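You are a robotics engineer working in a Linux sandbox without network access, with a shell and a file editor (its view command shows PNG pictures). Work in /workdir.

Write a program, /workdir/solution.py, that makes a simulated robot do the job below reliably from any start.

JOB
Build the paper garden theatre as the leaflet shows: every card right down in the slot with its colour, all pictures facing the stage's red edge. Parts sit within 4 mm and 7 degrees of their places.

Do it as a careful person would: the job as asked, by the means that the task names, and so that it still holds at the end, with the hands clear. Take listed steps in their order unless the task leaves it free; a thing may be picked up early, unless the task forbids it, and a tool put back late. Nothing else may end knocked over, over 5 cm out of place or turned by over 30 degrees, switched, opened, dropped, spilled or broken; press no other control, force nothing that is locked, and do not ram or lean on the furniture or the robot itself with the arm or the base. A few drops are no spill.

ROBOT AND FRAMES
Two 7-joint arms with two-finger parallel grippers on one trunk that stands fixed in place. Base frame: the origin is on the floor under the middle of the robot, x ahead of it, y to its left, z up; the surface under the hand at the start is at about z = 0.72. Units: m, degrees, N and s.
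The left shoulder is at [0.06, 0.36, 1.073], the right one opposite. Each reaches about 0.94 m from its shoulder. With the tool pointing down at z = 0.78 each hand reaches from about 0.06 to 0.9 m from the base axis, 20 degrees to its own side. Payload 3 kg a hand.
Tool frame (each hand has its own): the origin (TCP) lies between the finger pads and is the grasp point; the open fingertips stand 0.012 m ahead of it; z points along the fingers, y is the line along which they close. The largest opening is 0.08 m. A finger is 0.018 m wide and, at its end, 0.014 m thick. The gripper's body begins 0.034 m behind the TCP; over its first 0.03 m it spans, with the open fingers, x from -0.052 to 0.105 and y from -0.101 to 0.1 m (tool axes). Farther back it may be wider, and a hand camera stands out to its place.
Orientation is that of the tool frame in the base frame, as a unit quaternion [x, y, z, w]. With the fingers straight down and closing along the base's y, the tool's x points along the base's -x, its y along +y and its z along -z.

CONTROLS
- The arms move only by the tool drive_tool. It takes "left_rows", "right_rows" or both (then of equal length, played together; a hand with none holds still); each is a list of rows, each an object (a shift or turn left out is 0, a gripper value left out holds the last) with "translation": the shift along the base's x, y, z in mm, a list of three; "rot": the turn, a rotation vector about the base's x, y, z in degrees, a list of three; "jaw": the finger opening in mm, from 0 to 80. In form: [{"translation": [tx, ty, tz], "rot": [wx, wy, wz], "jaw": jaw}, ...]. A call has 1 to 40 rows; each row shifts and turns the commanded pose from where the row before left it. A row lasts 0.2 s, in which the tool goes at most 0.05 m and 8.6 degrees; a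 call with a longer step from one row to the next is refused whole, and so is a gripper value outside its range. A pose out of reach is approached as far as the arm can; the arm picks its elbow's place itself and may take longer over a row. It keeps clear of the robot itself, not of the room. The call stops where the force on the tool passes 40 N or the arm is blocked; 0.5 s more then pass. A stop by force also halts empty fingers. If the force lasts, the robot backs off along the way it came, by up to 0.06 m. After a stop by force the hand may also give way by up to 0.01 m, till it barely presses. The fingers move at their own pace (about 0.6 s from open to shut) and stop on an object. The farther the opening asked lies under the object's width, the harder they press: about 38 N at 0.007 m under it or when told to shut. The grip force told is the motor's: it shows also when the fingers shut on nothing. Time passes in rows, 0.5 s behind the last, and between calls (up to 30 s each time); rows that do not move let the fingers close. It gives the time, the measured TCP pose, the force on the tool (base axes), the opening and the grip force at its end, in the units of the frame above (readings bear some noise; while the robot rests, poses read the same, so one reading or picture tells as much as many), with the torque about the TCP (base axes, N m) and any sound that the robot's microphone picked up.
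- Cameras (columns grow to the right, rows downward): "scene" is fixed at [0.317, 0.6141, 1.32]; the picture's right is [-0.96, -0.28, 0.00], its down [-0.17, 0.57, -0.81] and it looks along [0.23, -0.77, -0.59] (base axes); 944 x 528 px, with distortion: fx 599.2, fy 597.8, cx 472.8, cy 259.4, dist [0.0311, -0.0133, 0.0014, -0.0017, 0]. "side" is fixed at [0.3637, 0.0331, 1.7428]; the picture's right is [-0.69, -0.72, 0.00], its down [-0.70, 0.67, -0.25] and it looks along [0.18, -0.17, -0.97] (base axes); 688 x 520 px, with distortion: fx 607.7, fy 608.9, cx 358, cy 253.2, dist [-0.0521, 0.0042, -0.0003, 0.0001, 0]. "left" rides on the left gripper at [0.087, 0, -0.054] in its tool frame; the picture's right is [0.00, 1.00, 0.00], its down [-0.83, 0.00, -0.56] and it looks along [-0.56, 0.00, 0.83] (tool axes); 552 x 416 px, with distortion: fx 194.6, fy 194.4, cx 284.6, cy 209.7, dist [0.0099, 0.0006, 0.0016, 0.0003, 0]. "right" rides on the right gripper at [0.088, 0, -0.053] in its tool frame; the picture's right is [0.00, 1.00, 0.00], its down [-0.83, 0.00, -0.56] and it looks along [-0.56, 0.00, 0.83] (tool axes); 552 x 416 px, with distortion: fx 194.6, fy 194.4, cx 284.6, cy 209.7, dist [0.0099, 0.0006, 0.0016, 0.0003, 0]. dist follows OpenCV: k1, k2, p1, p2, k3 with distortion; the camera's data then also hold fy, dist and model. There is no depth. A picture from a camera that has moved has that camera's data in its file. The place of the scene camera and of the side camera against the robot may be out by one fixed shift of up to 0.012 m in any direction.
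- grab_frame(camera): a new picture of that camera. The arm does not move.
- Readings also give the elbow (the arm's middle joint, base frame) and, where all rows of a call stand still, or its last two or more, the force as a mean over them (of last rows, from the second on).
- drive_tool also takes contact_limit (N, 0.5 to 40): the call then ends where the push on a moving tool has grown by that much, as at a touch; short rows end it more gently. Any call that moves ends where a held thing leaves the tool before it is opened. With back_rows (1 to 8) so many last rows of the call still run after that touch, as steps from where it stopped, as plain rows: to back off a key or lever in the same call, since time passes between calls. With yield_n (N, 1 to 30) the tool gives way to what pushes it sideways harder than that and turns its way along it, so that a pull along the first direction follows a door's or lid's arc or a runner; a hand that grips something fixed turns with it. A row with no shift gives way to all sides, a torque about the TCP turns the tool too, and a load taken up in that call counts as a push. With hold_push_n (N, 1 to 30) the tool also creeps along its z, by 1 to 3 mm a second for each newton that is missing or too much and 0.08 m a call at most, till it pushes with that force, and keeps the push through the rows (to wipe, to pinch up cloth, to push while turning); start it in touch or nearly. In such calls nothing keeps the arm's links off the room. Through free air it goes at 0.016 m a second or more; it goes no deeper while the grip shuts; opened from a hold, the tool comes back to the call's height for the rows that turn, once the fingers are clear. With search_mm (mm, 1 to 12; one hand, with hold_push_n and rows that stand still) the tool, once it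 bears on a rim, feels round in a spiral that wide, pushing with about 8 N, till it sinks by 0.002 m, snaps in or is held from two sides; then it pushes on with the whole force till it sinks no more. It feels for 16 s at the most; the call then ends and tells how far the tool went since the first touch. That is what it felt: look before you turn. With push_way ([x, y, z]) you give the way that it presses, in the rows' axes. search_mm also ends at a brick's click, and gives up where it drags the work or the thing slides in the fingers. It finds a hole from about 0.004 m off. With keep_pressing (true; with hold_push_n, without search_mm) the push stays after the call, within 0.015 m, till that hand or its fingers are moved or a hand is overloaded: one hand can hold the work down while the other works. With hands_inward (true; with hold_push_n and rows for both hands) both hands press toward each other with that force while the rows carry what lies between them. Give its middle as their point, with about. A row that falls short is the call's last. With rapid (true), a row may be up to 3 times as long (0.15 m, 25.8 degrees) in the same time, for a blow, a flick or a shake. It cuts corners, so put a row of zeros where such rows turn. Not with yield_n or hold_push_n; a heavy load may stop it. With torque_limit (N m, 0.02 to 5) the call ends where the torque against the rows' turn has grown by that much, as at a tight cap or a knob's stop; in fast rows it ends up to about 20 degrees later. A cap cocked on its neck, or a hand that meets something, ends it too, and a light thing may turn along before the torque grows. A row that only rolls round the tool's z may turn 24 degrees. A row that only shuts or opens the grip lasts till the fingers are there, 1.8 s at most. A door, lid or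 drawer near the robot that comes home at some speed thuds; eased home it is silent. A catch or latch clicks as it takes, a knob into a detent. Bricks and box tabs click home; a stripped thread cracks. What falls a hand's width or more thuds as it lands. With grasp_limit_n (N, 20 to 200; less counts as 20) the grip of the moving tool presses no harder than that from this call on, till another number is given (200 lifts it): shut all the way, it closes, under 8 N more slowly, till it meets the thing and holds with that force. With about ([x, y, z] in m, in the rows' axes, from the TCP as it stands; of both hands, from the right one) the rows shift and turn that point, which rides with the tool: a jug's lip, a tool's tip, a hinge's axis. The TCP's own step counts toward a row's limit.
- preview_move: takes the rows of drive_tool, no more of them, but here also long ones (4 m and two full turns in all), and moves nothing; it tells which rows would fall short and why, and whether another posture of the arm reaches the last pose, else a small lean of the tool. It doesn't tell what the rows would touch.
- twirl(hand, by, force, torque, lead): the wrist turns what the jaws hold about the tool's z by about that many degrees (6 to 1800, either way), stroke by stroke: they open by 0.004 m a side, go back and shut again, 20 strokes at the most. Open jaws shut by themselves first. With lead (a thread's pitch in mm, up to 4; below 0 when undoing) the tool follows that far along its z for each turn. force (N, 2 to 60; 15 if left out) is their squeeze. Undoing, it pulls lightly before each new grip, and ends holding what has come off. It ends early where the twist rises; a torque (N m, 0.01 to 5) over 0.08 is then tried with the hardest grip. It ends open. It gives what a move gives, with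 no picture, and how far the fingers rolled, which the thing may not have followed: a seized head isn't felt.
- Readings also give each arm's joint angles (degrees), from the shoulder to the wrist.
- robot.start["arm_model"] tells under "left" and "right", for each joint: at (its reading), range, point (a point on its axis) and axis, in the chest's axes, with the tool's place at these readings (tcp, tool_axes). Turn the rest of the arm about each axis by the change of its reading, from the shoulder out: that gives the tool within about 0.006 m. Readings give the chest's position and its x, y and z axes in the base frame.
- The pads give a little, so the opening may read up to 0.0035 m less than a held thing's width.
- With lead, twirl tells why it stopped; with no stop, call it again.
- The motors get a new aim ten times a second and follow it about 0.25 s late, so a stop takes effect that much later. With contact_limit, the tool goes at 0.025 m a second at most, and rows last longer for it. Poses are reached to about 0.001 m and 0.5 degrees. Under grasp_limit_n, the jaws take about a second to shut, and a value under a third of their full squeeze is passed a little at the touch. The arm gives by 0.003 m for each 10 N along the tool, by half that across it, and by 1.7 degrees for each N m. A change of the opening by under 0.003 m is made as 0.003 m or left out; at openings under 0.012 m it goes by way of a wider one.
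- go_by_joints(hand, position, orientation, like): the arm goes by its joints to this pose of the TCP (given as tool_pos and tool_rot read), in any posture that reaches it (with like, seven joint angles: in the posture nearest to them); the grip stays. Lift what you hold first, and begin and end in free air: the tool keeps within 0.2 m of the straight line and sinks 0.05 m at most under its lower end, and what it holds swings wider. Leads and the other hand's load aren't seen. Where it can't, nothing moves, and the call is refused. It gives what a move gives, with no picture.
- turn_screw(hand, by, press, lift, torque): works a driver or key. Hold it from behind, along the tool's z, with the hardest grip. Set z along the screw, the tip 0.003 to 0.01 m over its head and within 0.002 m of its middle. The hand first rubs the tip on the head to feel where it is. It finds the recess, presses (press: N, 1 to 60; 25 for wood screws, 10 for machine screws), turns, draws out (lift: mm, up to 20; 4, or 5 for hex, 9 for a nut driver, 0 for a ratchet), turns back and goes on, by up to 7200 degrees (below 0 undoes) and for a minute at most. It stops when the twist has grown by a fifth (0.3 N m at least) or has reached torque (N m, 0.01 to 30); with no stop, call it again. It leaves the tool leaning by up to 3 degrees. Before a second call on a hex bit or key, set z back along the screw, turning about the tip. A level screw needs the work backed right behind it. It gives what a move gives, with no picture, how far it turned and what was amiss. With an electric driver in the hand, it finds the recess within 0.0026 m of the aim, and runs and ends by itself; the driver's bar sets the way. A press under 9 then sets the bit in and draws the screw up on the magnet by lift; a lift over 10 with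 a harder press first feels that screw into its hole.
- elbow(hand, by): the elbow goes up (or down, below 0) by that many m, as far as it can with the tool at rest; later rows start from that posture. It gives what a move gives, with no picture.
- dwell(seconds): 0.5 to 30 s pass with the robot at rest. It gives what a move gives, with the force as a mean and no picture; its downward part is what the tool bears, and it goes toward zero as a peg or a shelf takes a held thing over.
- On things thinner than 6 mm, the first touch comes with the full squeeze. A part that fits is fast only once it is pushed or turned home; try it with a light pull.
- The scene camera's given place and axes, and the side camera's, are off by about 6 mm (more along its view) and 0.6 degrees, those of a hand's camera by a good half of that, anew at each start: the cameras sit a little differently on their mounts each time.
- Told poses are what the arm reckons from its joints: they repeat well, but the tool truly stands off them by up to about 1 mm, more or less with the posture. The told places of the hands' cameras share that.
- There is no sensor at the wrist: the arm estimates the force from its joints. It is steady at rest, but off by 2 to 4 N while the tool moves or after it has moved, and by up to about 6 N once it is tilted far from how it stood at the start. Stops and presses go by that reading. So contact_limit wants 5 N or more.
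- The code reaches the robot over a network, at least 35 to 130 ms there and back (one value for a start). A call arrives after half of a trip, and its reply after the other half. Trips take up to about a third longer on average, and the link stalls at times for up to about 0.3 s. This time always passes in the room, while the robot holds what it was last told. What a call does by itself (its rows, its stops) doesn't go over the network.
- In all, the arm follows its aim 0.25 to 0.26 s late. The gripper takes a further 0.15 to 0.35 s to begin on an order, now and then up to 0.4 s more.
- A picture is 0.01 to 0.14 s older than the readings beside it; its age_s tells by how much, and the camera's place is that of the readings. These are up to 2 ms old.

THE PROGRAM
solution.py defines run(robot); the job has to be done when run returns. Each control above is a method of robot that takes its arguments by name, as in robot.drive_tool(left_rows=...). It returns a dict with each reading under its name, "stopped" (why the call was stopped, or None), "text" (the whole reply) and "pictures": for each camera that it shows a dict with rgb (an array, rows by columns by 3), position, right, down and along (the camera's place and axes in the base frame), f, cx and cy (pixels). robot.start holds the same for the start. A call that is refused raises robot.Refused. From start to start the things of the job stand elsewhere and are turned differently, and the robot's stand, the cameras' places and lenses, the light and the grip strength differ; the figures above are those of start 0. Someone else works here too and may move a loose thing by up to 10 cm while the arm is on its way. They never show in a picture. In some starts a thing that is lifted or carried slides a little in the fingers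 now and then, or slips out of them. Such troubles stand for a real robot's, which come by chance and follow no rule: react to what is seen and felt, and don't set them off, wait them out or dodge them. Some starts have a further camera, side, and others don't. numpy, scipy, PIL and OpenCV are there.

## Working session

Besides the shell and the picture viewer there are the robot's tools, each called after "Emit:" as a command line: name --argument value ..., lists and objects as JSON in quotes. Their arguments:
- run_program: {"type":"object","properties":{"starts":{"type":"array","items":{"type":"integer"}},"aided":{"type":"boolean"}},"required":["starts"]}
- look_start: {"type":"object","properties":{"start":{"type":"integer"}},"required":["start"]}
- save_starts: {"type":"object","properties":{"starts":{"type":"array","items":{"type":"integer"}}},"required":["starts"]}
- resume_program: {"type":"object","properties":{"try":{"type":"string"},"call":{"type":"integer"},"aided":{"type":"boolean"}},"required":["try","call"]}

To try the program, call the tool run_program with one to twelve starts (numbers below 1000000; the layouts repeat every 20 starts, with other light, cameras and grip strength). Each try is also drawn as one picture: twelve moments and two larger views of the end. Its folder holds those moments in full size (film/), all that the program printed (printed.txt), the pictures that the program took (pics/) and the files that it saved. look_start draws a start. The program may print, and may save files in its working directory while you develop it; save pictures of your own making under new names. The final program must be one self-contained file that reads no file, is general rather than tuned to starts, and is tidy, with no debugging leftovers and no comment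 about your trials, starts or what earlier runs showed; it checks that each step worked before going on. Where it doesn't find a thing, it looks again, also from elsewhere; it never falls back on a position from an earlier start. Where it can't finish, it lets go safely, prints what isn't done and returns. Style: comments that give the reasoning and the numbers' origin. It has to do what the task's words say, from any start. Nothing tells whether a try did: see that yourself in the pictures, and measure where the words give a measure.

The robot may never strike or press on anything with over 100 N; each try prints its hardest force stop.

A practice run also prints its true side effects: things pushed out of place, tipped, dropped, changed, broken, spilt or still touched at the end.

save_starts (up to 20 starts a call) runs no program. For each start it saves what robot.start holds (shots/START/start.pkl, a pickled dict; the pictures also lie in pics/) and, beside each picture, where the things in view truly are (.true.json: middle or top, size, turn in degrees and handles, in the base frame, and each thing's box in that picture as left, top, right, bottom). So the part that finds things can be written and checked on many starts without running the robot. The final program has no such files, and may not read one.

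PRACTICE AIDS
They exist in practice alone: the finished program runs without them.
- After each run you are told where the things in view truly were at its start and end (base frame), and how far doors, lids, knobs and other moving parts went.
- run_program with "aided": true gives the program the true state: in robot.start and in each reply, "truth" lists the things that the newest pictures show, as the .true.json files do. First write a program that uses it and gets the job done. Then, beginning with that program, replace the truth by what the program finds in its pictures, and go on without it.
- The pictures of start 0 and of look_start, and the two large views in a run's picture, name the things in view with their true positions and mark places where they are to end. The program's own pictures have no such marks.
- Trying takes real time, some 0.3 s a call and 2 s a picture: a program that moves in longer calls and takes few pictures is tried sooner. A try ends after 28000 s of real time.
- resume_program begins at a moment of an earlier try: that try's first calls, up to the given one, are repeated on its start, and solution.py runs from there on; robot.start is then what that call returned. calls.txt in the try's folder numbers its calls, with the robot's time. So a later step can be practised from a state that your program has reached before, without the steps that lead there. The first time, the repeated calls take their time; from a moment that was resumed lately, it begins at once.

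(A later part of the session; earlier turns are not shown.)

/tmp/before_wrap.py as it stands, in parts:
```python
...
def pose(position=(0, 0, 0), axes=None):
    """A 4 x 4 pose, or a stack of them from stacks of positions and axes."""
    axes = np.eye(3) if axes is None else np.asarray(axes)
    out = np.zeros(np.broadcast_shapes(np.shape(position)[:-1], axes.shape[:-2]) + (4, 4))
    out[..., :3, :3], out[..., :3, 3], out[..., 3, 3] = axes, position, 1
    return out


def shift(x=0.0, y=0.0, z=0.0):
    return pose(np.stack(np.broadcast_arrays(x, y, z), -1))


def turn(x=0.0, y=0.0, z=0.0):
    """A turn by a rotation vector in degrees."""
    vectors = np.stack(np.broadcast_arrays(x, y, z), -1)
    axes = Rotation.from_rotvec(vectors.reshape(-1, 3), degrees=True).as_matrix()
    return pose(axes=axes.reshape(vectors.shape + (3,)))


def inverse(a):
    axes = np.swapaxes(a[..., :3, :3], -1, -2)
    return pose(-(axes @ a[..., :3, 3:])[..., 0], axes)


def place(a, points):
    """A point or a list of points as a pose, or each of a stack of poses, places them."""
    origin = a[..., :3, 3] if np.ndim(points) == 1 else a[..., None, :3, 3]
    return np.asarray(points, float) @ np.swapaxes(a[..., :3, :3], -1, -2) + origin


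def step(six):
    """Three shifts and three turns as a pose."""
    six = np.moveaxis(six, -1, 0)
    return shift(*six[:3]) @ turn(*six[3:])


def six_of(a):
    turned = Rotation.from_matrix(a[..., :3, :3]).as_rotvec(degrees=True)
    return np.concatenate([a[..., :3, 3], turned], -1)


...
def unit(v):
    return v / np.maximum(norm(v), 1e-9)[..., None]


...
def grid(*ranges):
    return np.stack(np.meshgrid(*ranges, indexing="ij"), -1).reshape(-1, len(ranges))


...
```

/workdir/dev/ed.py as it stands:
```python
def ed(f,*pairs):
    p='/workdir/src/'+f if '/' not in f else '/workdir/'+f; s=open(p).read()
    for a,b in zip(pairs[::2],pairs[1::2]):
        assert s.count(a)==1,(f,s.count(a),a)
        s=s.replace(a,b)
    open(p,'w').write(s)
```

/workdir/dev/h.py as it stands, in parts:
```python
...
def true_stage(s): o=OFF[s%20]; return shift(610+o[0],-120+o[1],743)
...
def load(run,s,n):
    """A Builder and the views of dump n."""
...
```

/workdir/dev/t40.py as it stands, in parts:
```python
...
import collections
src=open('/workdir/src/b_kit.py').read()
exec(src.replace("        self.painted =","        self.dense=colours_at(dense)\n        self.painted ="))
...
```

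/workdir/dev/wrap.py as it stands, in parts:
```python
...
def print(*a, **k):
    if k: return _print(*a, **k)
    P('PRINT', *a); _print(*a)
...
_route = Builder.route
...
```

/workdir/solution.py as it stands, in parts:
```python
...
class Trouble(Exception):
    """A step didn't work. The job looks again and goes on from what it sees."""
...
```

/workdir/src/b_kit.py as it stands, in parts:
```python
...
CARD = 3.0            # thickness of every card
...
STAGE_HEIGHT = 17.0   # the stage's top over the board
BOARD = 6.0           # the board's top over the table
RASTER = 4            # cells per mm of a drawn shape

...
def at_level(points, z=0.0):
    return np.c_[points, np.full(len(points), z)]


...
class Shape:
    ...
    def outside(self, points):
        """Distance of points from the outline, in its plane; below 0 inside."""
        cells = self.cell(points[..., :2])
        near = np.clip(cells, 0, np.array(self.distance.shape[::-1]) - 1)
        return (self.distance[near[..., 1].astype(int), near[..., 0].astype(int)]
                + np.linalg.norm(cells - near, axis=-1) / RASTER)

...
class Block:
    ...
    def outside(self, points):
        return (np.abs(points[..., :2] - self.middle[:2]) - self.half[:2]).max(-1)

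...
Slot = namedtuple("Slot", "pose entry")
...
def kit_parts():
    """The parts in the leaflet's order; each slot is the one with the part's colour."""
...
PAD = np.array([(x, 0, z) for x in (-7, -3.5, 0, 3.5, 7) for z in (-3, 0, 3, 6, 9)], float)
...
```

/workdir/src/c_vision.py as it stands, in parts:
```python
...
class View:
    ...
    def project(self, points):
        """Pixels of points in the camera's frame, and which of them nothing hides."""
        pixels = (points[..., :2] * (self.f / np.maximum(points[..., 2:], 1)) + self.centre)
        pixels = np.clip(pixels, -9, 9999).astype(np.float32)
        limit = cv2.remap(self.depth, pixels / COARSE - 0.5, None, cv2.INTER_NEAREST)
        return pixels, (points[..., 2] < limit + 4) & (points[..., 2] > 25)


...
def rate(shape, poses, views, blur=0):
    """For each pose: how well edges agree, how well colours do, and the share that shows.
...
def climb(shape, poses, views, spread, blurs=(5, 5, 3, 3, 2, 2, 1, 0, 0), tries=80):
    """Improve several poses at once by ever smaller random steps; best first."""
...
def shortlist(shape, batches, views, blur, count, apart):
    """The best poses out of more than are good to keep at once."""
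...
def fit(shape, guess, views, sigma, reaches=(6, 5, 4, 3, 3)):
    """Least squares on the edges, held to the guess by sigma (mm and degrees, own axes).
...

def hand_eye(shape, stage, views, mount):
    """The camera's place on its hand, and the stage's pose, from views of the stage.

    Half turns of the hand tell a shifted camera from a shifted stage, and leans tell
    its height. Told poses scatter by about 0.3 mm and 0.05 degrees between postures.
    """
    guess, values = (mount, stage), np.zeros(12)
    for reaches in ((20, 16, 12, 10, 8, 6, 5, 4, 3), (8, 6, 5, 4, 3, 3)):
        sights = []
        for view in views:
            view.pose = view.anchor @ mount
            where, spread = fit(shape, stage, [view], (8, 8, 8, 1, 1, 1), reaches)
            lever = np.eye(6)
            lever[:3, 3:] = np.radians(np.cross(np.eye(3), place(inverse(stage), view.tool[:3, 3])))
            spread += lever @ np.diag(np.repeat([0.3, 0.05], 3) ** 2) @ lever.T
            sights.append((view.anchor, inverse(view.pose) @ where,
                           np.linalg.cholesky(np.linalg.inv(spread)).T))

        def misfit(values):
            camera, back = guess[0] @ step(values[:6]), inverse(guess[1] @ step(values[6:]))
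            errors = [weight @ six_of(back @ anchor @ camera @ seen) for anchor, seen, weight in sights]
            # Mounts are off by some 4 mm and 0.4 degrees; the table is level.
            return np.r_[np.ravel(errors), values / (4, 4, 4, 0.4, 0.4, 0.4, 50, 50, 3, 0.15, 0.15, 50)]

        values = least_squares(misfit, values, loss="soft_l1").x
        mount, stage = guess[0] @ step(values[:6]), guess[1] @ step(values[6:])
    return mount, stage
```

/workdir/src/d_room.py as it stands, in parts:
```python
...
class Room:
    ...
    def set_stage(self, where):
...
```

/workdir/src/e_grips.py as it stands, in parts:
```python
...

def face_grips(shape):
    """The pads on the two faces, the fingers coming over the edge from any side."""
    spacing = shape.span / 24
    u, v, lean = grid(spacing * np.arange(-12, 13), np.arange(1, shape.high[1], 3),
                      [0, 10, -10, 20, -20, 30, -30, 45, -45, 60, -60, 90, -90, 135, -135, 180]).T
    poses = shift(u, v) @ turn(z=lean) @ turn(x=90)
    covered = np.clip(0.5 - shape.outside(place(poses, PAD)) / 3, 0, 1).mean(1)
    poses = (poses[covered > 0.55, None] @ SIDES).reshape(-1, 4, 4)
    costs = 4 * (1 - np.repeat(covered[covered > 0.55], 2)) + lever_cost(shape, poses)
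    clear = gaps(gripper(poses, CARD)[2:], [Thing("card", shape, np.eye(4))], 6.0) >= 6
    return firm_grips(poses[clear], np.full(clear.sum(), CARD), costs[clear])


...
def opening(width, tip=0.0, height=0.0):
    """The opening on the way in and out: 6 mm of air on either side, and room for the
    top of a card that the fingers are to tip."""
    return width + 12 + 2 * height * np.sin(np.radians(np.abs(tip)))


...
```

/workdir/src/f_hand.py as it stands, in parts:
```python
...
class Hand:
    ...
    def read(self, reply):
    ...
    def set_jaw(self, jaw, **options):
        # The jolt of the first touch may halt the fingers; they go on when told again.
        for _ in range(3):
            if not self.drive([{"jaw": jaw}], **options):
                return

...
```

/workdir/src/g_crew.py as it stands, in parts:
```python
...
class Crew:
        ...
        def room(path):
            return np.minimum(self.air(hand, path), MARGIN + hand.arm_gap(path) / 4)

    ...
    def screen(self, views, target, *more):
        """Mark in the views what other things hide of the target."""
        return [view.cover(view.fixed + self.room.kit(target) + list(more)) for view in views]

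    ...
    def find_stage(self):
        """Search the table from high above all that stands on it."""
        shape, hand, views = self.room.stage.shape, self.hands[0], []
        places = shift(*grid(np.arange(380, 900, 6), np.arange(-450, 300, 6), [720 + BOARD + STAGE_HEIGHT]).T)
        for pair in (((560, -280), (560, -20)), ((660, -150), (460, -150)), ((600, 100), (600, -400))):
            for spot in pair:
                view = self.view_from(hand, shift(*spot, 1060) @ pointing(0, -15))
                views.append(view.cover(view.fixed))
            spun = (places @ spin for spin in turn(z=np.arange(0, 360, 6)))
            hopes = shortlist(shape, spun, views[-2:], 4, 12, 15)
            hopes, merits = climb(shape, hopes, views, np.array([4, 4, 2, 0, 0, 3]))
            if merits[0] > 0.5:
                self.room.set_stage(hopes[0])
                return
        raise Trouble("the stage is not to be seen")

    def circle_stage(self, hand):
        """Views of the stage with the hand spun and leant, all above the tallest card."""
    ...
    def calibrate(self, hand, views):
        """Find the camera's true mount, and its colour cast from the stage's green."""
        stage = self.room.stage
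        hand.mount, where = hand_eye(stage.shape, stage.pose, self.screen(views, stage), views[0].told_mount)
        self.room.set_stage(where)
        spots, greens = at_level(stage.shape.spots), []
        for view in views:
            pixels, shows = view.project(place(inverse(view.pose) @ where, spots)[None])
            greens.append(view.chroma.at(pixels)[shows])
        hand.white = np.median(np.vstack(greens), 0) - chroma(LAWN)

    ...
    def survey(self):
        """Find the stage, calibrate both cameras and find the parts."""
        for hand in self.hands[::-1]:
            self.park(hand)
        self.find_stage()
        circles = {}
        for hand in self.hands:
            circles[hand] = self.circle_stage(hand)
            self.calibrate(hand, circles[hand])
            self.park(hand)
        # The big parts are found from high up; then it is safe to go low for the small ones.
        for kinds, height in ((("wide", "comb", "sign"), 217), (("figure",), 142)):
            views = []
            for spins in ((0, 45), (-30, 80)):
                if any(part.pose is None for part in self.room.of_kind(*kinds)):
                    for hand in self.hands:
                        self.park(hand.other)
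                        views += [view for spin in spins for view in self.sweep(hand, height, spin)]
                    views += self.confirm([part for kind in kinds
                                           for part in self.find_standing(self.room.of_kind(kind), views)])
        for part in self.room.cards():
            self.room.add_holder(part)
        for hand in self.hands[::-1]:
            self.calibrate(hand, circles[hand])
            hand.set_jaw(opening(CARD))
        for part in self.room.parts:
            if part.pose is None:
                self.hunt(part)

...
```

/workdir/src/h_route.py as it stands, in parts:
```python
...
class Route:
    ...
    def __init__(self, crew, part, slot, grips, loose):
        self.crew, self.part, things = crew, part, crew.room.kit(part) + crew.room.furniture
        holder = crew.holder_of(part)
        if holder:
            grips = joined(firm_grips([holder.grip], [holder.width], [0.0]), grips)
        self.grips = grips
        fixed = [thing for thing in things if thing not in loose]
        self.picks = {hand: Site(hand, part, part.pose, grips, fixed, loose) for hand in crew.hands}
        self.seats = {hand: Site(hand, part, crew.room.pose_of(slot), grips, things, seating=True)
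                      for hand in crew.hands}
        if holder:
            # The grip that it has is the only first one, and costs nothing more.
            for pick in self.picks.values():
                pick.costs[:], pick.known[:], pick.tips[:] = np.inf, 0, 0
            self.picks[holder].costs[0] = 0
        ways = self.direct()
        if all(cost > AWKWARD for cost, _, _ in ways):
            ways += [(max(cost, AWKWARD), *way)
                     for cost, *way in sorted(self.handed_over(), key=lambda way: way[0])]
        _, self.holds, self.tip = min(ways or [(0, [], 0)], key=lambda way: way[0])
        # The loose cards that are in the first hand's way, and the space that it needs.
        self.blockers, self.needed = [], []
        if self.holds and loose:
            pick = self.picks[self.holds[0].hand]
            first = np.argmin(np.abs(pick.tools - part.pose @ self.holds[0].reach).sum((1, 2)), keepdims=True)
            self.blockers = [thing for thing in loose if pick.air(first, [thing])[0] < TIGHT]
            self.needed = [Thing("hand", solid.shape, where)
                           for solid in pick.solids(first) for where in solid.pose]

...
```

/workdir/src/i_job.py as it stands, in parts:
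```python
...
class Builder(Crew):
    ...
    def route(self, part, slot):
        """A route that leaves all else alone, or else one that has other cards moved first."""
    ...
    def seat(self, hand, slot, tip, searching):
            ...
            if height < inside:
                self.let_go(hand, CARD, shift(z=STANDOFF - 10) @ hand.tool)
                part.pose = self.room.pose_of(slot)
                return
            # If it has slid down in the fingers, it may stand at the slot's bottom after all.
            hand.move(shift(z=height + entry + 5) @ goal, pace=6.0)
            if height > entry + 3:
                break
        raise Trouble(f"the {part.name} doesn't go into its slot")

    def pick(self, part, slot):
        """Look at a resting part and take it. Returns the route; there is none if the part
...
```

View /workdir/v/a.png

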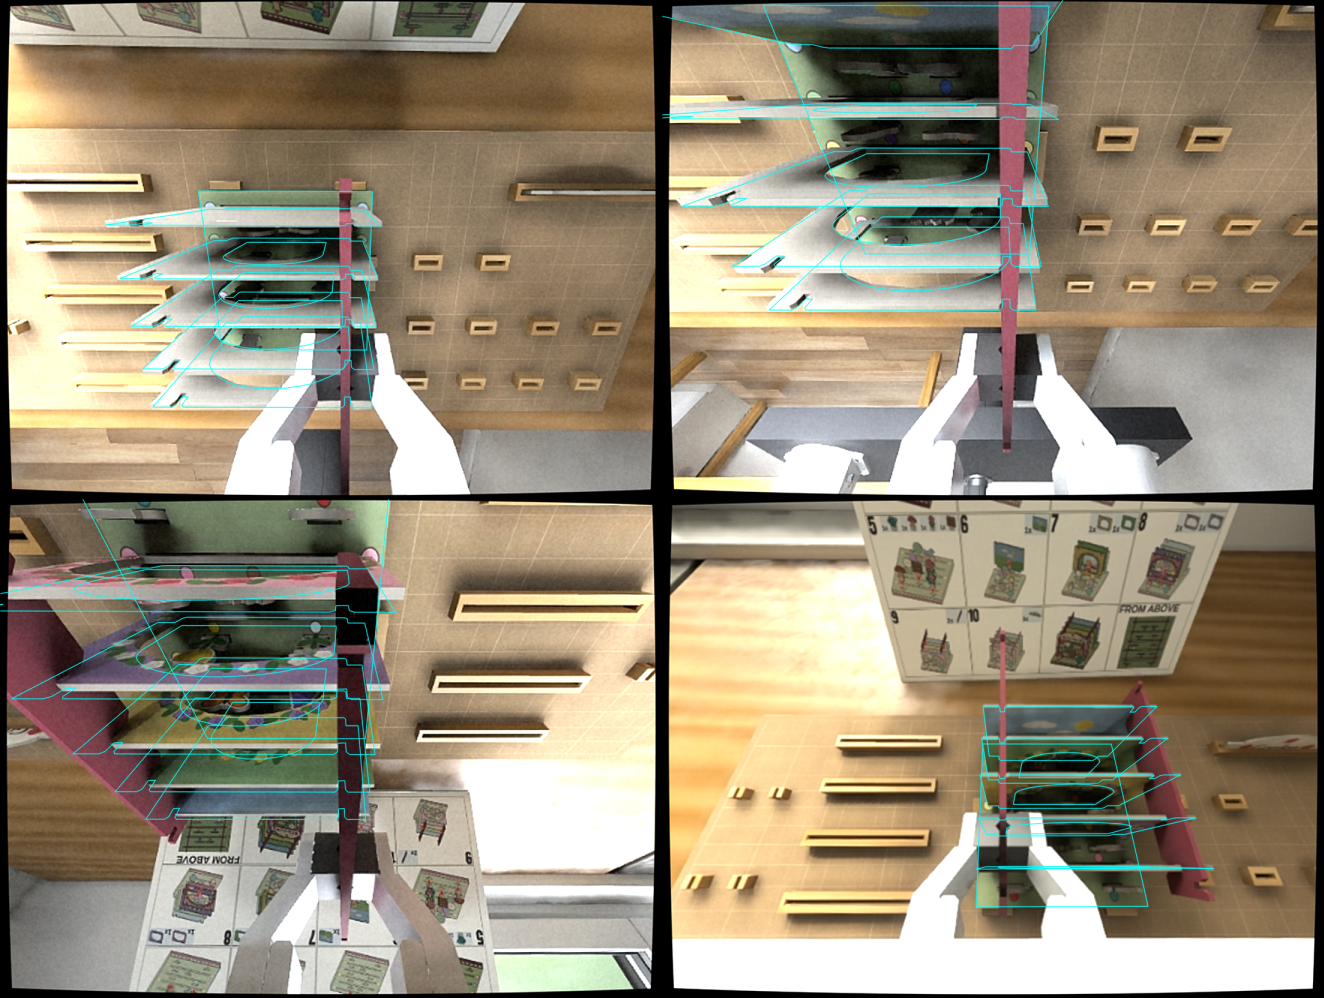

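```bash
cd /workdir && grep -h "calib\|\] stage" runs/029_start313/log.txt | cut -c1-170; grep "register" runs/029_start313/log.txt | sed 's/ [0-9]*s [0-9]*r\]/]/; s/  */ /g; s/\] \[.*\] e/] e/' | tail -19; echo; for f in runs/02[4-9]*/log.txt; do echo -n "${f:5:12} "; grep -h calib $f | sed 's/.*\] calib [0-9]* \(.\)[a-z]* [0-9]* \(\[[^]]*\]\).*/\1\2/' | tr '\n' ' ' | tr -d ' '; echo; done | python3 -c "
import sys,re,ast,numpy as np
for l in sys.stdin:
    m=re.findall(r'([rl])(\[.*?\])',l)
    if len(m)<4: continue
    v=[np.array(ast.literal_eval(x[1])) for x in m]
    print(l[:12],'R',v[3].round(1),np.abs(v[3]-v[0])[:3].max().round(1),'L',v[2].round(1),np.abs(v[2]-v[1])[:3].max().round(1))" | tail -14
```

```text
[6 10s 56r] stage [758.9 -21.7 745.3   0.    0.   -0.1]
[22 52s 86r] calib 1 right 7 [0.39, 1.5, 3.81, 0.05, 0.35, -0.08] [759.43, -19.91, 743.97, -0.0, 0.06, -0.04] [0.009999999776482582, -0.019999999552965164]
[42 84s 113r] calib 2 left 7 [-0.96, -0.47, 9.52, -0.3, 0.07, 0.14] [759.77, -19.73, 744.45, 0.01, 0.04, 0.09] [-0.03999999910593033, -0.05000000074505806]
[135 263s 573r] calib 8 left 7 [-0.09, -4.19, 8.26, -0.29, 0.03, 0.02] [756.14, -17.14, 743.48, -0.04, 0.02, 0.16] [-0.03999999910593033, -0.05999999865889549]
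[136 266s 575r] calib 9 right 7 [0.39, 1.47, 3.87, 0.05, 0.35, -0.08] [759.43, -19.91, 743.89, -0.01, 0.06, -0.03] [0.009999999776482582, -0.019999999552965164]
[380] register 51 True [759.21, -20.15, 743.41, 0.04, 0.1, -0.15] e0.70
[408] register 56 True [759.14, -20.38, 743.52, 0.04, 0.1, -0.02] e0.76
[440] register 61 True [759.21, -20.38, 743.44, 0.05, 0.11, 0.01] e0.81
[476] register 67 True [758.92, -23.92, 744.73, 0.05, 0.11, 0.28] e0.68
[507] register 73 True [760.46, -17.13, 742.95, 0.05, 0.11, 0.11] e0.63
[518] register 74 True [759.36, -20.73, 743.94, 0.06, 0.11, -0.0] e0.68
[537] register 77 True [760.63, -16.88, 742.51, 0.06, 0.11, 0.19] e0.66
[589] register 83 True [760.51, -16.53, 742.98, 0.06, 0.11, 0.26] e0.62
[622] register 89 True [760.35, -16.14, 743.07, 0.06, 0.11, 0.39] e0.67
[642] register 91 True [759.3, -16.74, 742.91, 0.06, 0.11, 0.31] e0.50
[672] register 98 True [760.43, -15.58, 742.96, 0.06, 0.12, 0.36] e0.65
[705] register 104 True [763.61, -20.57, 743.68, 0.06, 0.11, 0.33] e0.33
[733] register 105 True [758.99, -19.82, 743.02, 0.06, 0.11, 0.08] e0.37
[815] register 112 True [762.59, -20.55, 743.1, 0.06, 0.11, 0.16] e0.28
[887] register 118 False [762.59, -20.55, 743.1, 0.06, 0.11, 0.16] e0.01
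[899] register 119 True [759.64, -19.43, 742.32, 0.06, 0.1, 0.04] e0.39
[956] register 126 True [764.47, -20.34, 743.32, 0.06, 0.11, 0.11] e0.44
[973] register 128 True [763.33, -20.28, 743.2, 0.06, 0.11, 0.33] e0.35
[998] register 135 True [759.67, -20.01, 743.44, 0.06, 0.11, 0.1] e0.60

027_start180 R [ 0.9 -3.3 -8.   0.1  0.   0.2] 0.0 L [ 3.1  1.  -0.9  0.3  0.  -0.2] 0.0
027_start181 R [-1.6  2.1 -7.6 -0.1  0.1 -0.1] 0.1 L [ 3.  -0.2 -5.3 -0.2  0.  -0.1] 0.1
027_start187 R [-1.4  2.4 -1.5 -0.4  0.  -0.1] 0.1 L [-1.4  3.1 -0.5  0.1  0.2  0.2] 0.1
027_start195 R [ 1.1  0.4 -0.9  0.4  0.  -0.1] 0.0 L [ 3.1  0.3 -3.8 -0.  -0.2 -0.3] 0.2
028_start201 R [ 2.4  4.1  3.1 -0.3 -0.3 -0.1] 0.0 L [ 2.9  1.1 -2.  -0.2 -0.  -0.1] 0.0
028_start203 R [ 1.8 -0.1  2.2  0.1  0.1  0. ] 0.1 L [ 2.1  5.6  2.1  0.   0.1 -0. ] 0.2
028_start207 R [ 2.5  1.1 -2.  -0.6 -0.2 -0.2] 0.1 L [ 1.6 -0.1  1.2 -0.1  0.2 -0.2] 0.0
028_start215 R [ 0.2  3.6  2.1 -0.2  0.1  0.5] 0.0 L [-0.4  3.7 -3.6 -0.  -0.2 -0.4] 0.1
029_start306 R [-3.9 -3.  -1.5 -0.  -0.3  0.2] 0.0 L [ 1.9  1.9  1.3 -0.3  0.3  0.3] 0.0
029_start313 R [ 0.4  1.5  3.9  0.   0.4 -0.1] 0.1 L [-0.1 -4.2  8.3 -0.3  0.   0. ] 3.7
029_start318 R [-4.2  5.5 -4.2 -0.3 -0.4 -0.2] 2.4 L [ 2.5  2.2  4.9 -0.1  0.  -0.3] 0.1
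029_start322 R [ 0.7 -3.5  6.5 -0.1  0.3 -0.2] 0.1 L [-0.2 -2.7  3.5  0.2 -0.1 -0.1] 0.3
029_start335 R [-0.1  4.7 -0.6 -0.1  0.2  0.1] 0.0 L [ 2.1  2.8 -3.3 -0.1  0.1  0.1] 0.0
029_start347 R [ 0.3 -0.9 -0.  -0.3 -0.2 -0.1] 0.0 L [ 3.6  1.9  0.6 -0.2  0.  -0.1] 0.0
```

```bash
cd /workdir && cat > dev/t42.py <<'E'
# replay calibrations; optional extra mount error to test the capture range
exec(open('/workdir/dev/h.py').read())
from multiprocessing import Pool
EXTRA=float(sys.argv[1])
def job(a):
    run,s,n,m=a
    B,views,part,D=load(run,s,n); hand=next(h for h in B.hands if h.name==views[0].dev_hand) if 0 else B.hands[D['views'][0]['hand']=='left']
    logged=inverse(views[0].anchor)@views[0].pose; told=views[0].told_mount
    dice=np.random.default_rng(s+n)
    if EXTRA: told=logged@pose(EXTRA*unit(dice.normal(size=3)))@turn(*dice.normal(0,.3,3))
    for v in views: v.told_mount=told; v.pose=v.anchor@told
    hand.mount=told
    if n<=2: B.room.set_stage(true_stage(s)@shift(*dice.normal(0,3,3)))
    t=time.process_time(); B.calibrate(hand,views); t=time.process_time()-t
    for v in views: v.pose=v.anchor@hand.mount
    st=B.room.stage; e=rate(st.shape,st.pose[None],B.screen(views,st))[0][0]
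    return a,hand.name,six_of(inverse(logged)@hand.mount),(st.pose-true_stage(s))[:3,3],e,t
jobs=[]
for d in sorted(glob.glob('/workdir/runs/02[5-9]_*')):
    run,s=int(d.split('/')[-1][:3]),int(d.split('start')[-1])
    ns=[int(f.split('/m')[-1][:3]) for f in sorted(glob.glob(d+'/m*_calib.pkl'))]
    jobs+=[(run,s,n,0) for n in ns if n<=2 or run==29]
with Pool(2) as p: res=p.map(job,jobs,2)
e=np.array([r[4] for r in res]); print(len(res),'e',np.percentile(e,[0,5,50,100]),'t',np.mean([r[5] for r in res]))
for r in res:
    if np.abs(r[2][:3]).max()>0.8 or np.abs(r[3][:2]).max()>1.5 or r[4]<0.55: print(r[0][:3],r[1],r[2][:3],'stage',r[3],round(r[4],2))
E
export OMP_NUM_THREADS=1; python3 dev/t42.py 0; python3 dev/t42.py 12
```

```text
64 e [0.32 0.76 0.86 0.88] t 0.3231061269687496
(25, 153, 1) right [-0.3   0.05  1.13] stage [-0.25 -0.46  1.49] 0.88
(26, 163, 2) left [0.97 0.9  0.62] stage [-0.62  0.34  2.84] 0.77
(26, 169, 1) right [-0.12  0.58 -1.01] stage [-1.22  0.45  1.6 ] 0.88
(26, 169, 2) left [-0.35 -0.4   1.62] stage [-0.8   1.27  0.66] 0.84
(27, 181, 1) right [ 0.22  0.68 -0.91] stage [0.04 0.69 2.5 ] 0.84
(28, 201, 1) right [ 0.24  2.5  -1.88] stage [ 0.   -0.43  1.25] 0.88
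(28, 215, 1) right [ 0.81  0.89 -1.38] stage [-0.6   0.18  1.64] 0.88
(29, 313, 2) left [-0.36  3.32 -3.25] stage [-0.21  0.43  1.2 ] 0.87
(29, 313, 8) left [-0.94 -3.21  2.56] stage [-5.96  3.76 -3.2 ] 0.35
(29, 318, 1) right [-8.26 -1.55 -7.4 ] stage [ 6.35 -6.52  3.64] 0.32
64 e [0.1  0.16 0.84 0.88] t 0.3524967859687498
(25, 142, 1) right [ 3.32  5.42 -2.95] stage [ 1.94 14.7  -7.41] 0.15
(25, 142, 2) left [-0.35 -1.1   1.37] stage [-0.45 -0.6   2.55] 0.81
(25, 146, 1) right [-0.31 -0.85 -0.62] stage [-0.55 -0.36  2.01] 0.84
(25, 148, 1) right [ 0.02  0.81 -1.49] stage [ 0.83 -0.06  3.46] 0.84
(25, 151, 2) left [ 5.25 -2.97  5.66] stage [-2.21  1.81 -5.76] 0.4
(25, 153, 1) right [-0.39 -0.04  1.14] stage [-0.26 -0.43  1.48] 0.88
(25, 153, 2) left [  7.53   3.09 -15.57] stage [ 5.79 11.58 17.41] 0.19
(25, 154, 1) right [ 5.35 -9.38 -9.62] stage [ 1.44 -0.37  4.52] 0.16
(26, 163, 2) left [  6.46  14.74 -13.77] stage [-0.98 -2.04  7.08] 0.18
(26, 164, 1) right [ 5.73 -3.38 -0.05] stage [ -5.08  -2.52 -11.3 ] 0.17
(26, 167, 1) right [-2.96  3.02  0.72] stage [-2.17 -0.55 -5.04] 0.46
(26, 167, 2) left [ 0.24 -0.99  0.73] stage [0.33 0.05 0.46] 0.86
(26, 169, 1) right [-0.11  0.67 -1.14] stage [-1.22  0.45  1.76] 0.88
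(26, 169, 2) left [-0.41 -0.63  1.88] stage [-0.84  1.24  0.44] 0.83
(27, 181, 1) right [ 0.1   0.51 -0.89] stage [-0.    0.72  2.24] 0.85
(27, 181, 2) left [ 7.96 -7.08  9.46] stage [ -6.38   4.23 -13.16] 0.34
(27, 187, 1) right [  3.89 -14.57  -6.26] stage [-1.66  0.33  0.38] 0.18
(27, 187, 2) left [ 2.11 -2.19  1.38] stage [-2.66  0.14 -0.8 ] 0.56
(27, 195, 1) right [ 0.02 -0.88  1.63] stage [-0.38 -0.12 -0.74] 0.83
(27, 195, 2) left [-0.19 -1.73  7.53] stage [-5.33 -3.43 -5.23] 0.32
(28, 201, 1) right [ 2.18  4.66 -6.54] stage [0.73 0.42 6.87] 0.6
(28, 203, 1) right [ 0.06 -0.52  1.04] stage [-0.85  0.03 -0.29] 0.83
(28, 207, 1) right [  6.43  -9.58 -12.5 ] stage [-4.27 -2.69  7.45] 0.16
(28, 215, 1) right [ 0.71  0.8  -1.2 ] stage [-0.6   0.21  1.43] 0.88
(29, 306, 1) right [-0.4  -0.24  8.73] stage [ -4.37   2.27 -13.41] 0.23
(29, 306, 2) left [-6.25 -0.03 -8.41] stage [-9.48 -7.46  0.02] 0.17
(29, 313, 2) left [  0.43 -10.37  -5.95] stage [ -8.    -7.37 -10.64] 0.24
(29, 313, 8) left [  2.8  -12.02   3.74] stage [-5.92  5.09 -8.75] 0.33
(29, 318, 1) right [ -5.23 -11.12  -0.72] stage [-2.56  1.89 -1.74] 0.12
(29, 322, 8) left [ 1.06 -0.23  1.2 ] stage [-1.57  0.6   1.29] 0.73
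(29, 335, 2) left [-2.84 -1.81 -9.44] stage [-7.01 -7.22  7.77] 0.18
(29, 347, 1) right [ 6.35 -1.48 -2.12] stage [-4.5   5.79 -1.18] 0.38
(29, 347, 2) left [ 1.08 -2.87 -8.12] stage [-5.74  7.5   2.38] 0.1
```

```bash
cd /workdir && cat > /tmp/e4.py <<'E'
exec(open('/workdir/dev/ed.py').read())
s=open('/workdir/src/c_vision.py').read()
ed('c_vision.py',s[s.index('def hand_eye'):],'''def hand_eye(shape, stage, views):
    """The camera's place on its hand, and the stage's pose, from views of the stage.

    Half turns of the hand tell a shifted camera from a shifted stage, and leans tell
    its height. Told poses scatter by about 0.3 mm and 0.05 degrees between postures.
    """
    # The camera's error and the stage's together may come to 20 mm in a view.
    hopes, sights = stage @ shift(*grid(*[np.arange(-20, 21, 4)] * 3).T), []
    for view in views:
        near = climb(shape, shortlist(shape, [hopes], [view], 4, 6, 6), [view], np.repeat([3, 0.3], 3))[0][0]
        where, spread = fit(shape, near, [view], (8, 8, 8, 1, 1, 1))
        lever = np.eye(6)
        lever[:3, 3:] = np.radians(np.cross(np.eye(3), place(inverse(stage), view.tool[:3, 3])))
        spread += lever @ np.diag(np.repeat([0.3, 0.05], 3) ** 2) @ lever.T
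        sights.append((view.anchor, inverse(view.pose) @ where, np.linalg.cholesky(np.linalg.inv(spread)).T))
    told, level = views[0].told_mount, shift(*stage[:2, 3], STAGE_TOP) @ turn(z=six_of(stage)[5])

    def misfit(values):
        camera, back = told @ step(values[:6]), inverse(level @ step(values[6:]))
        errors = [weight @ six_of(back @ anchor @ camera @ seen) for anchor, seen, weight in sights]
        # Mounts are off by some 4 mm and 0.4 degrees; the table is level.
        return np.r_[np.ravel(errors), values / (4, 4, 4, 0.4, 0.4, 0.4, 50, 50, 3, 0.15, 0.15, 50)]

    values = least_squares(misfit, np.zeros(12), loss="soft_l1").x
    return told @ step(values[:6]), level @ step(values[6:])
''')
ed('b_kit.py','''RASTER = 4 ''','''STAGE_TOP = 720 + BOARD + STAGE_HEIGHT   # the job's text has the table at about 720 mm
RASTER = 4 ''')
ed('g_crew.py','[720 + BOARD + STAGE_HEIGHT]','[STAGE_TOP]',
'''        hand.mount, where = hand_eye(stage.shape, stage.pose, self.screen(views, stage), views[0].told_mount)
        self.room.set_stage(where)
        spots, greens = at_level(stage.shape.spots), []
        for view in views:
            pixels, shows = view.project(place(inverse(view.pose) @ where, spots)[None])
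''','''        # The second pass knows better what the fingers and the cards hide.
        for _ in range(2):
            hand.mount, where = hand_eye(stage.shape, stage.pose, self.screen(views, stage))
            self.room.set_stage(where)
            for view in views:
                view.pose = view.anchor @ hand.mount
        spots, greens = at_level(stage.shape.spots), []
        for view in views:
            pixels, shows = view.project(place(inverse(view.pose) @ where, spots)[None])
''')
E
python3 /tmp/e4.py; export OMP_NUM_THREADS=1; python3 dev/t42.py 0;  python3 dev/t42.py 12
```

```text
64 e [0.76 0.81 0.86 0.88] t 1.82146211425
(25, 151, 1) right [ 0.41  0.83 -0.63] stage [-0.57  0.07  0.85] 0.87
(25, 153, 1) right [-0.3  -0.    1.15] stage [-0.25 -0.46  1.46] 0.88
(26, 163, 2) left [1.09 1.1  0.2 ] stage [-0.56  0.24  3.2 ] 0.78
(26, 169, 1) right [-0.16  0.59 -1.04] stage [-1.22  0.46  1.64] 0.88
(26, 169, 2) left [-0.35 -0.42  1.48] stage [-0.79  1.19  0.76] 0.84
(27, 181, 1) right [ 0.19  0.45 -0.92] stage [0.01 0.7  2.28] 0.85
(28, 201, 1) right [ 0.22  2.51 -1.89] stage [ 0.01 -0.43  1.28] 0.88
(28, 215, 1) right [ 0.82  0.84 -1.29] stage [-0.6   0.18  1.52] 0.88
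(29, 313, 2) left [-0.05  3.42 -3.54] stage [-0.2   0.25  1.48] 0.87
(29, 313, 8) left [-0.95  3.27  4.21] stage [-0.2   0.25  1.47] 0.87
(29, 318, 1) right [-5.27  2.87 -1.09] stage [-0.45  0.05  1.36] 0.86
(29, 322, 2) left [ 1.2  -0.11  0.47] stage [-1.54  0.54  1.8 ] 0.76
(29, 322, 8) left [ 1.04 -0.05  0.42] stage [-1.55  0.53  1.73] 0.77
64 e [0.76 0.82 0.86 0.88] t 1.94152155490625
(25, 151, 1) right [ 0.54  0.87 -0.65] stage [-0.56  0.03  0.88] 0.87
(25, 153, 1) right [-0.33 -0.06  1.14] stage [-0.26 -0.44  1.48] 0.88
(26, 163, 2) left [0.96 1.08 0.21] stage [-0.44  0.42  3.19] 0.78
(26, 169, 1) right [-0.14  0.7  -1.15] stage [-1.22  0.45  1.77] 0.88
(26, 169, 2) left [-0.25 -0.47  1.54] stage [-0.8   1.15  0.69] 0.84
(27, 181, 1) right [ 0.16  0.57 -0.97] stage [0.01 0.71 2.34] 0.85
(28, 201, 1) right [ 0.37  2.49 -1.91] stage [ 0.01 -0.46  1.3 ] 0.87
(28, 203, 2) left [ 0.33  0.18 -0.86] stage [-0.93  0.51  2.29] 0.82
(28, 215, 1) right [ 0.77  0.86 -1.26] stage [-0.6   0.19  1.5 ] 0.88
(29, 313, 2) left [-0.1   3.38 -3.5 ] stage [-0.18  0.28  1.43] 0.87
(29, 313, 8) left [-0.99  3.24  4.21] stage [-0.2   0.25  1.49] 0.87
(29, 318, 1) right [-5.13  2.9  -1.1 ] stage [-0.46  0.02  1.37] 0.86
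(29, 322, 2) left [ 1.33 -0.24  0.67] stage [-1.69  0.34  1.57] 0.76
(29, 322, 8) left [ 1.01 -0.12  0.61] stage [-1.51  0.59  1.52] 0.77
```

```bash
cd /workdir && cat > /tmp/e5.py <<'E'
exec(open('/workdir/dev/ed.py').read())
ed('g_crew.py','''        circles = {}
        for hand in self.hands:
            circles[hand] = self.circle_stage(hand)
            self.calibrate(hand, circles[hand])
''','''        for hand in self.hands:
            self.calibrate(hand, self.circle_stage(hand))
''','''        for hand in self.hands[::-1]:
            self.calibrate(hand, circles[hand])
            hand.set_jaw(opening(CARD))
''','''        for hand in self.hands:
            hand.set_jaw(opening(CARD))
''','''        # The second pass knows better what the fingers and the cards hide.
''','''        # The second pass knows better what the fingers hide.
''')
ed('e_grips.py','''def face_grips(shape):
''','''def pad_cover(shape, poses):
    """The share of the pads that lies on the card."""
    return np.clip(0.5 - shape.outside(place(poses, PAD)) / 3, 0, 1).mean(-1)


def face_grips(shape):
''','''    covered = np.clip(0.5 - shape.outside(place(poses, PAD)) / 3, 0, 1).mean(1)
''','''    covered = pad_cover(shape, poses)
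''')
ed('h_route.py','''            self.picks[holder].costs[0] = 0
''','''            self.picks[holder].costs[0] = 0
            # A card that has slid to the very fingertips hangs askew, and is better gripped anew.
            self.seats[holder].costs[0] += 16 * max(0.5 - pad_cover(part.shape, holder.grip), 0)
''')
E
python3 /tmp/e5.py; cat > /tmp/q4.py <<'E'
exec(open('/workdir/dev/h.py').read())
for f in sorted(glob.glob('/workdir/runs/02[569]_*/m*_route.pkl')):
    D=pickle.load(open(f,'rb'))
    if not D['held'] or D['held'][2]!=CARD: continue
    run,s,n=int(f[14:17]),int(f.split('start')[1][:3]),int(f.split('/m')[-1][:3])
    sh={p.name:p.shape for p in PARTS}[D['part']] if 'PARTS' in globals() else None
    if sh is None: PARTS=kit_parts(); sh={p.name:p.shape for p in PARTS}[D['part']]
    c=pad_cover(sh,D['held'][1]); out=''
    if c<0.5 and (s,n) not in ((335,36),(335,40),(335,44),(335,48)):
        B,_,part,D=load(run,s,n)
        for h,t in zip(B.hands,D['tools']): h.tool=t
        h=next(h for h in B.hands if h.name==D['held'][0]); h.part,h.grip,h.width=part,D['held'][1],CARD
        try: out='>'.join(x.hand.name for x in B.route(part,Slot(*D['slot'])).holds)
        except Trouble as t: out=str(t)
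        nxt=[l for l in open(f[:f.rindex('/')]+'/log.txt').read().split(f' {n} blockers')[1].splitlines() if 'sink' in l or 'PRINT' in l or 'HOME' in l]
        k=next(i for i,l in enumerate(nxt) if 'sink' not in l)
        print(run,s,n,D['part'],round(c,2),out,'| then',k,nxt[k].split('] ')[1][:45])
E
OMP_NUM_THREADS=1 python3 /tmp/q4.py
```

```text
25 146 17 bird 0.0 right>left>right | then 1 HOME bird None
25 154 35 lupin 0.41 right | then 1 HOME lupin None
26 169 144 sign 0.09 right | then 1 HOME sign None
29 318 103 pink arch 0.37 left | then 1 HOME pink arch None
29 335 32 lupin 0.0 right>left>right | then 7 PRINT the lupin doesn't go into its slot; loo
29 335 52 lupin 0.14 right | then 1 HOME lupin None
```

```bash
cd /workdir && cat > /tmp/e6.py <<'E'
exec(open('/workdir/dev/ed.py').read())
ed('e_grips.py','''def pad_cover(shape, poses):
    """The share of the pads that lies on the card."""
    return np.clip(0.5 - shape.outside(place(poses, PAD)) / 3, 0, 1).mean(-1)


''','','''    covered = pad_cover(shape, poses)
''','''    covered = np.clip(0.5 - shape.outside(place(poses, PAD)) / 3, 0, 1).mean(1)
''')
ed('h_route.py','''            # A card that has slid to the very fingertips hangs askew, and is better gripped anew.
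            self.seats[holder].costs[0] += 16 * max(0.5 - pad_cover(part.shape, holder.grip), 0)
''','')
ed('i_job.py','''                break
        raise Trouble(f"the {part.name} doesn't go into its slot")
''','''                break
        if searching:
            # It may hang askew from the very fingertips, which only a new grip mends.
            hand.failures += [aim()] * 2
        raise Trouble(f"the {part.name} doesn't go into its slot")
''')
E
python3 /tmp/e6.py; dev/mk.sh; python3 dev/lint.py | grep -v "unused local"; awk 'length>110' solution.py; dev/mk.sh dev/wrap.py
```

```text
2348 solution.py
unused []
['# What has failed is tried in another way next time.']
2462 solution.py
```

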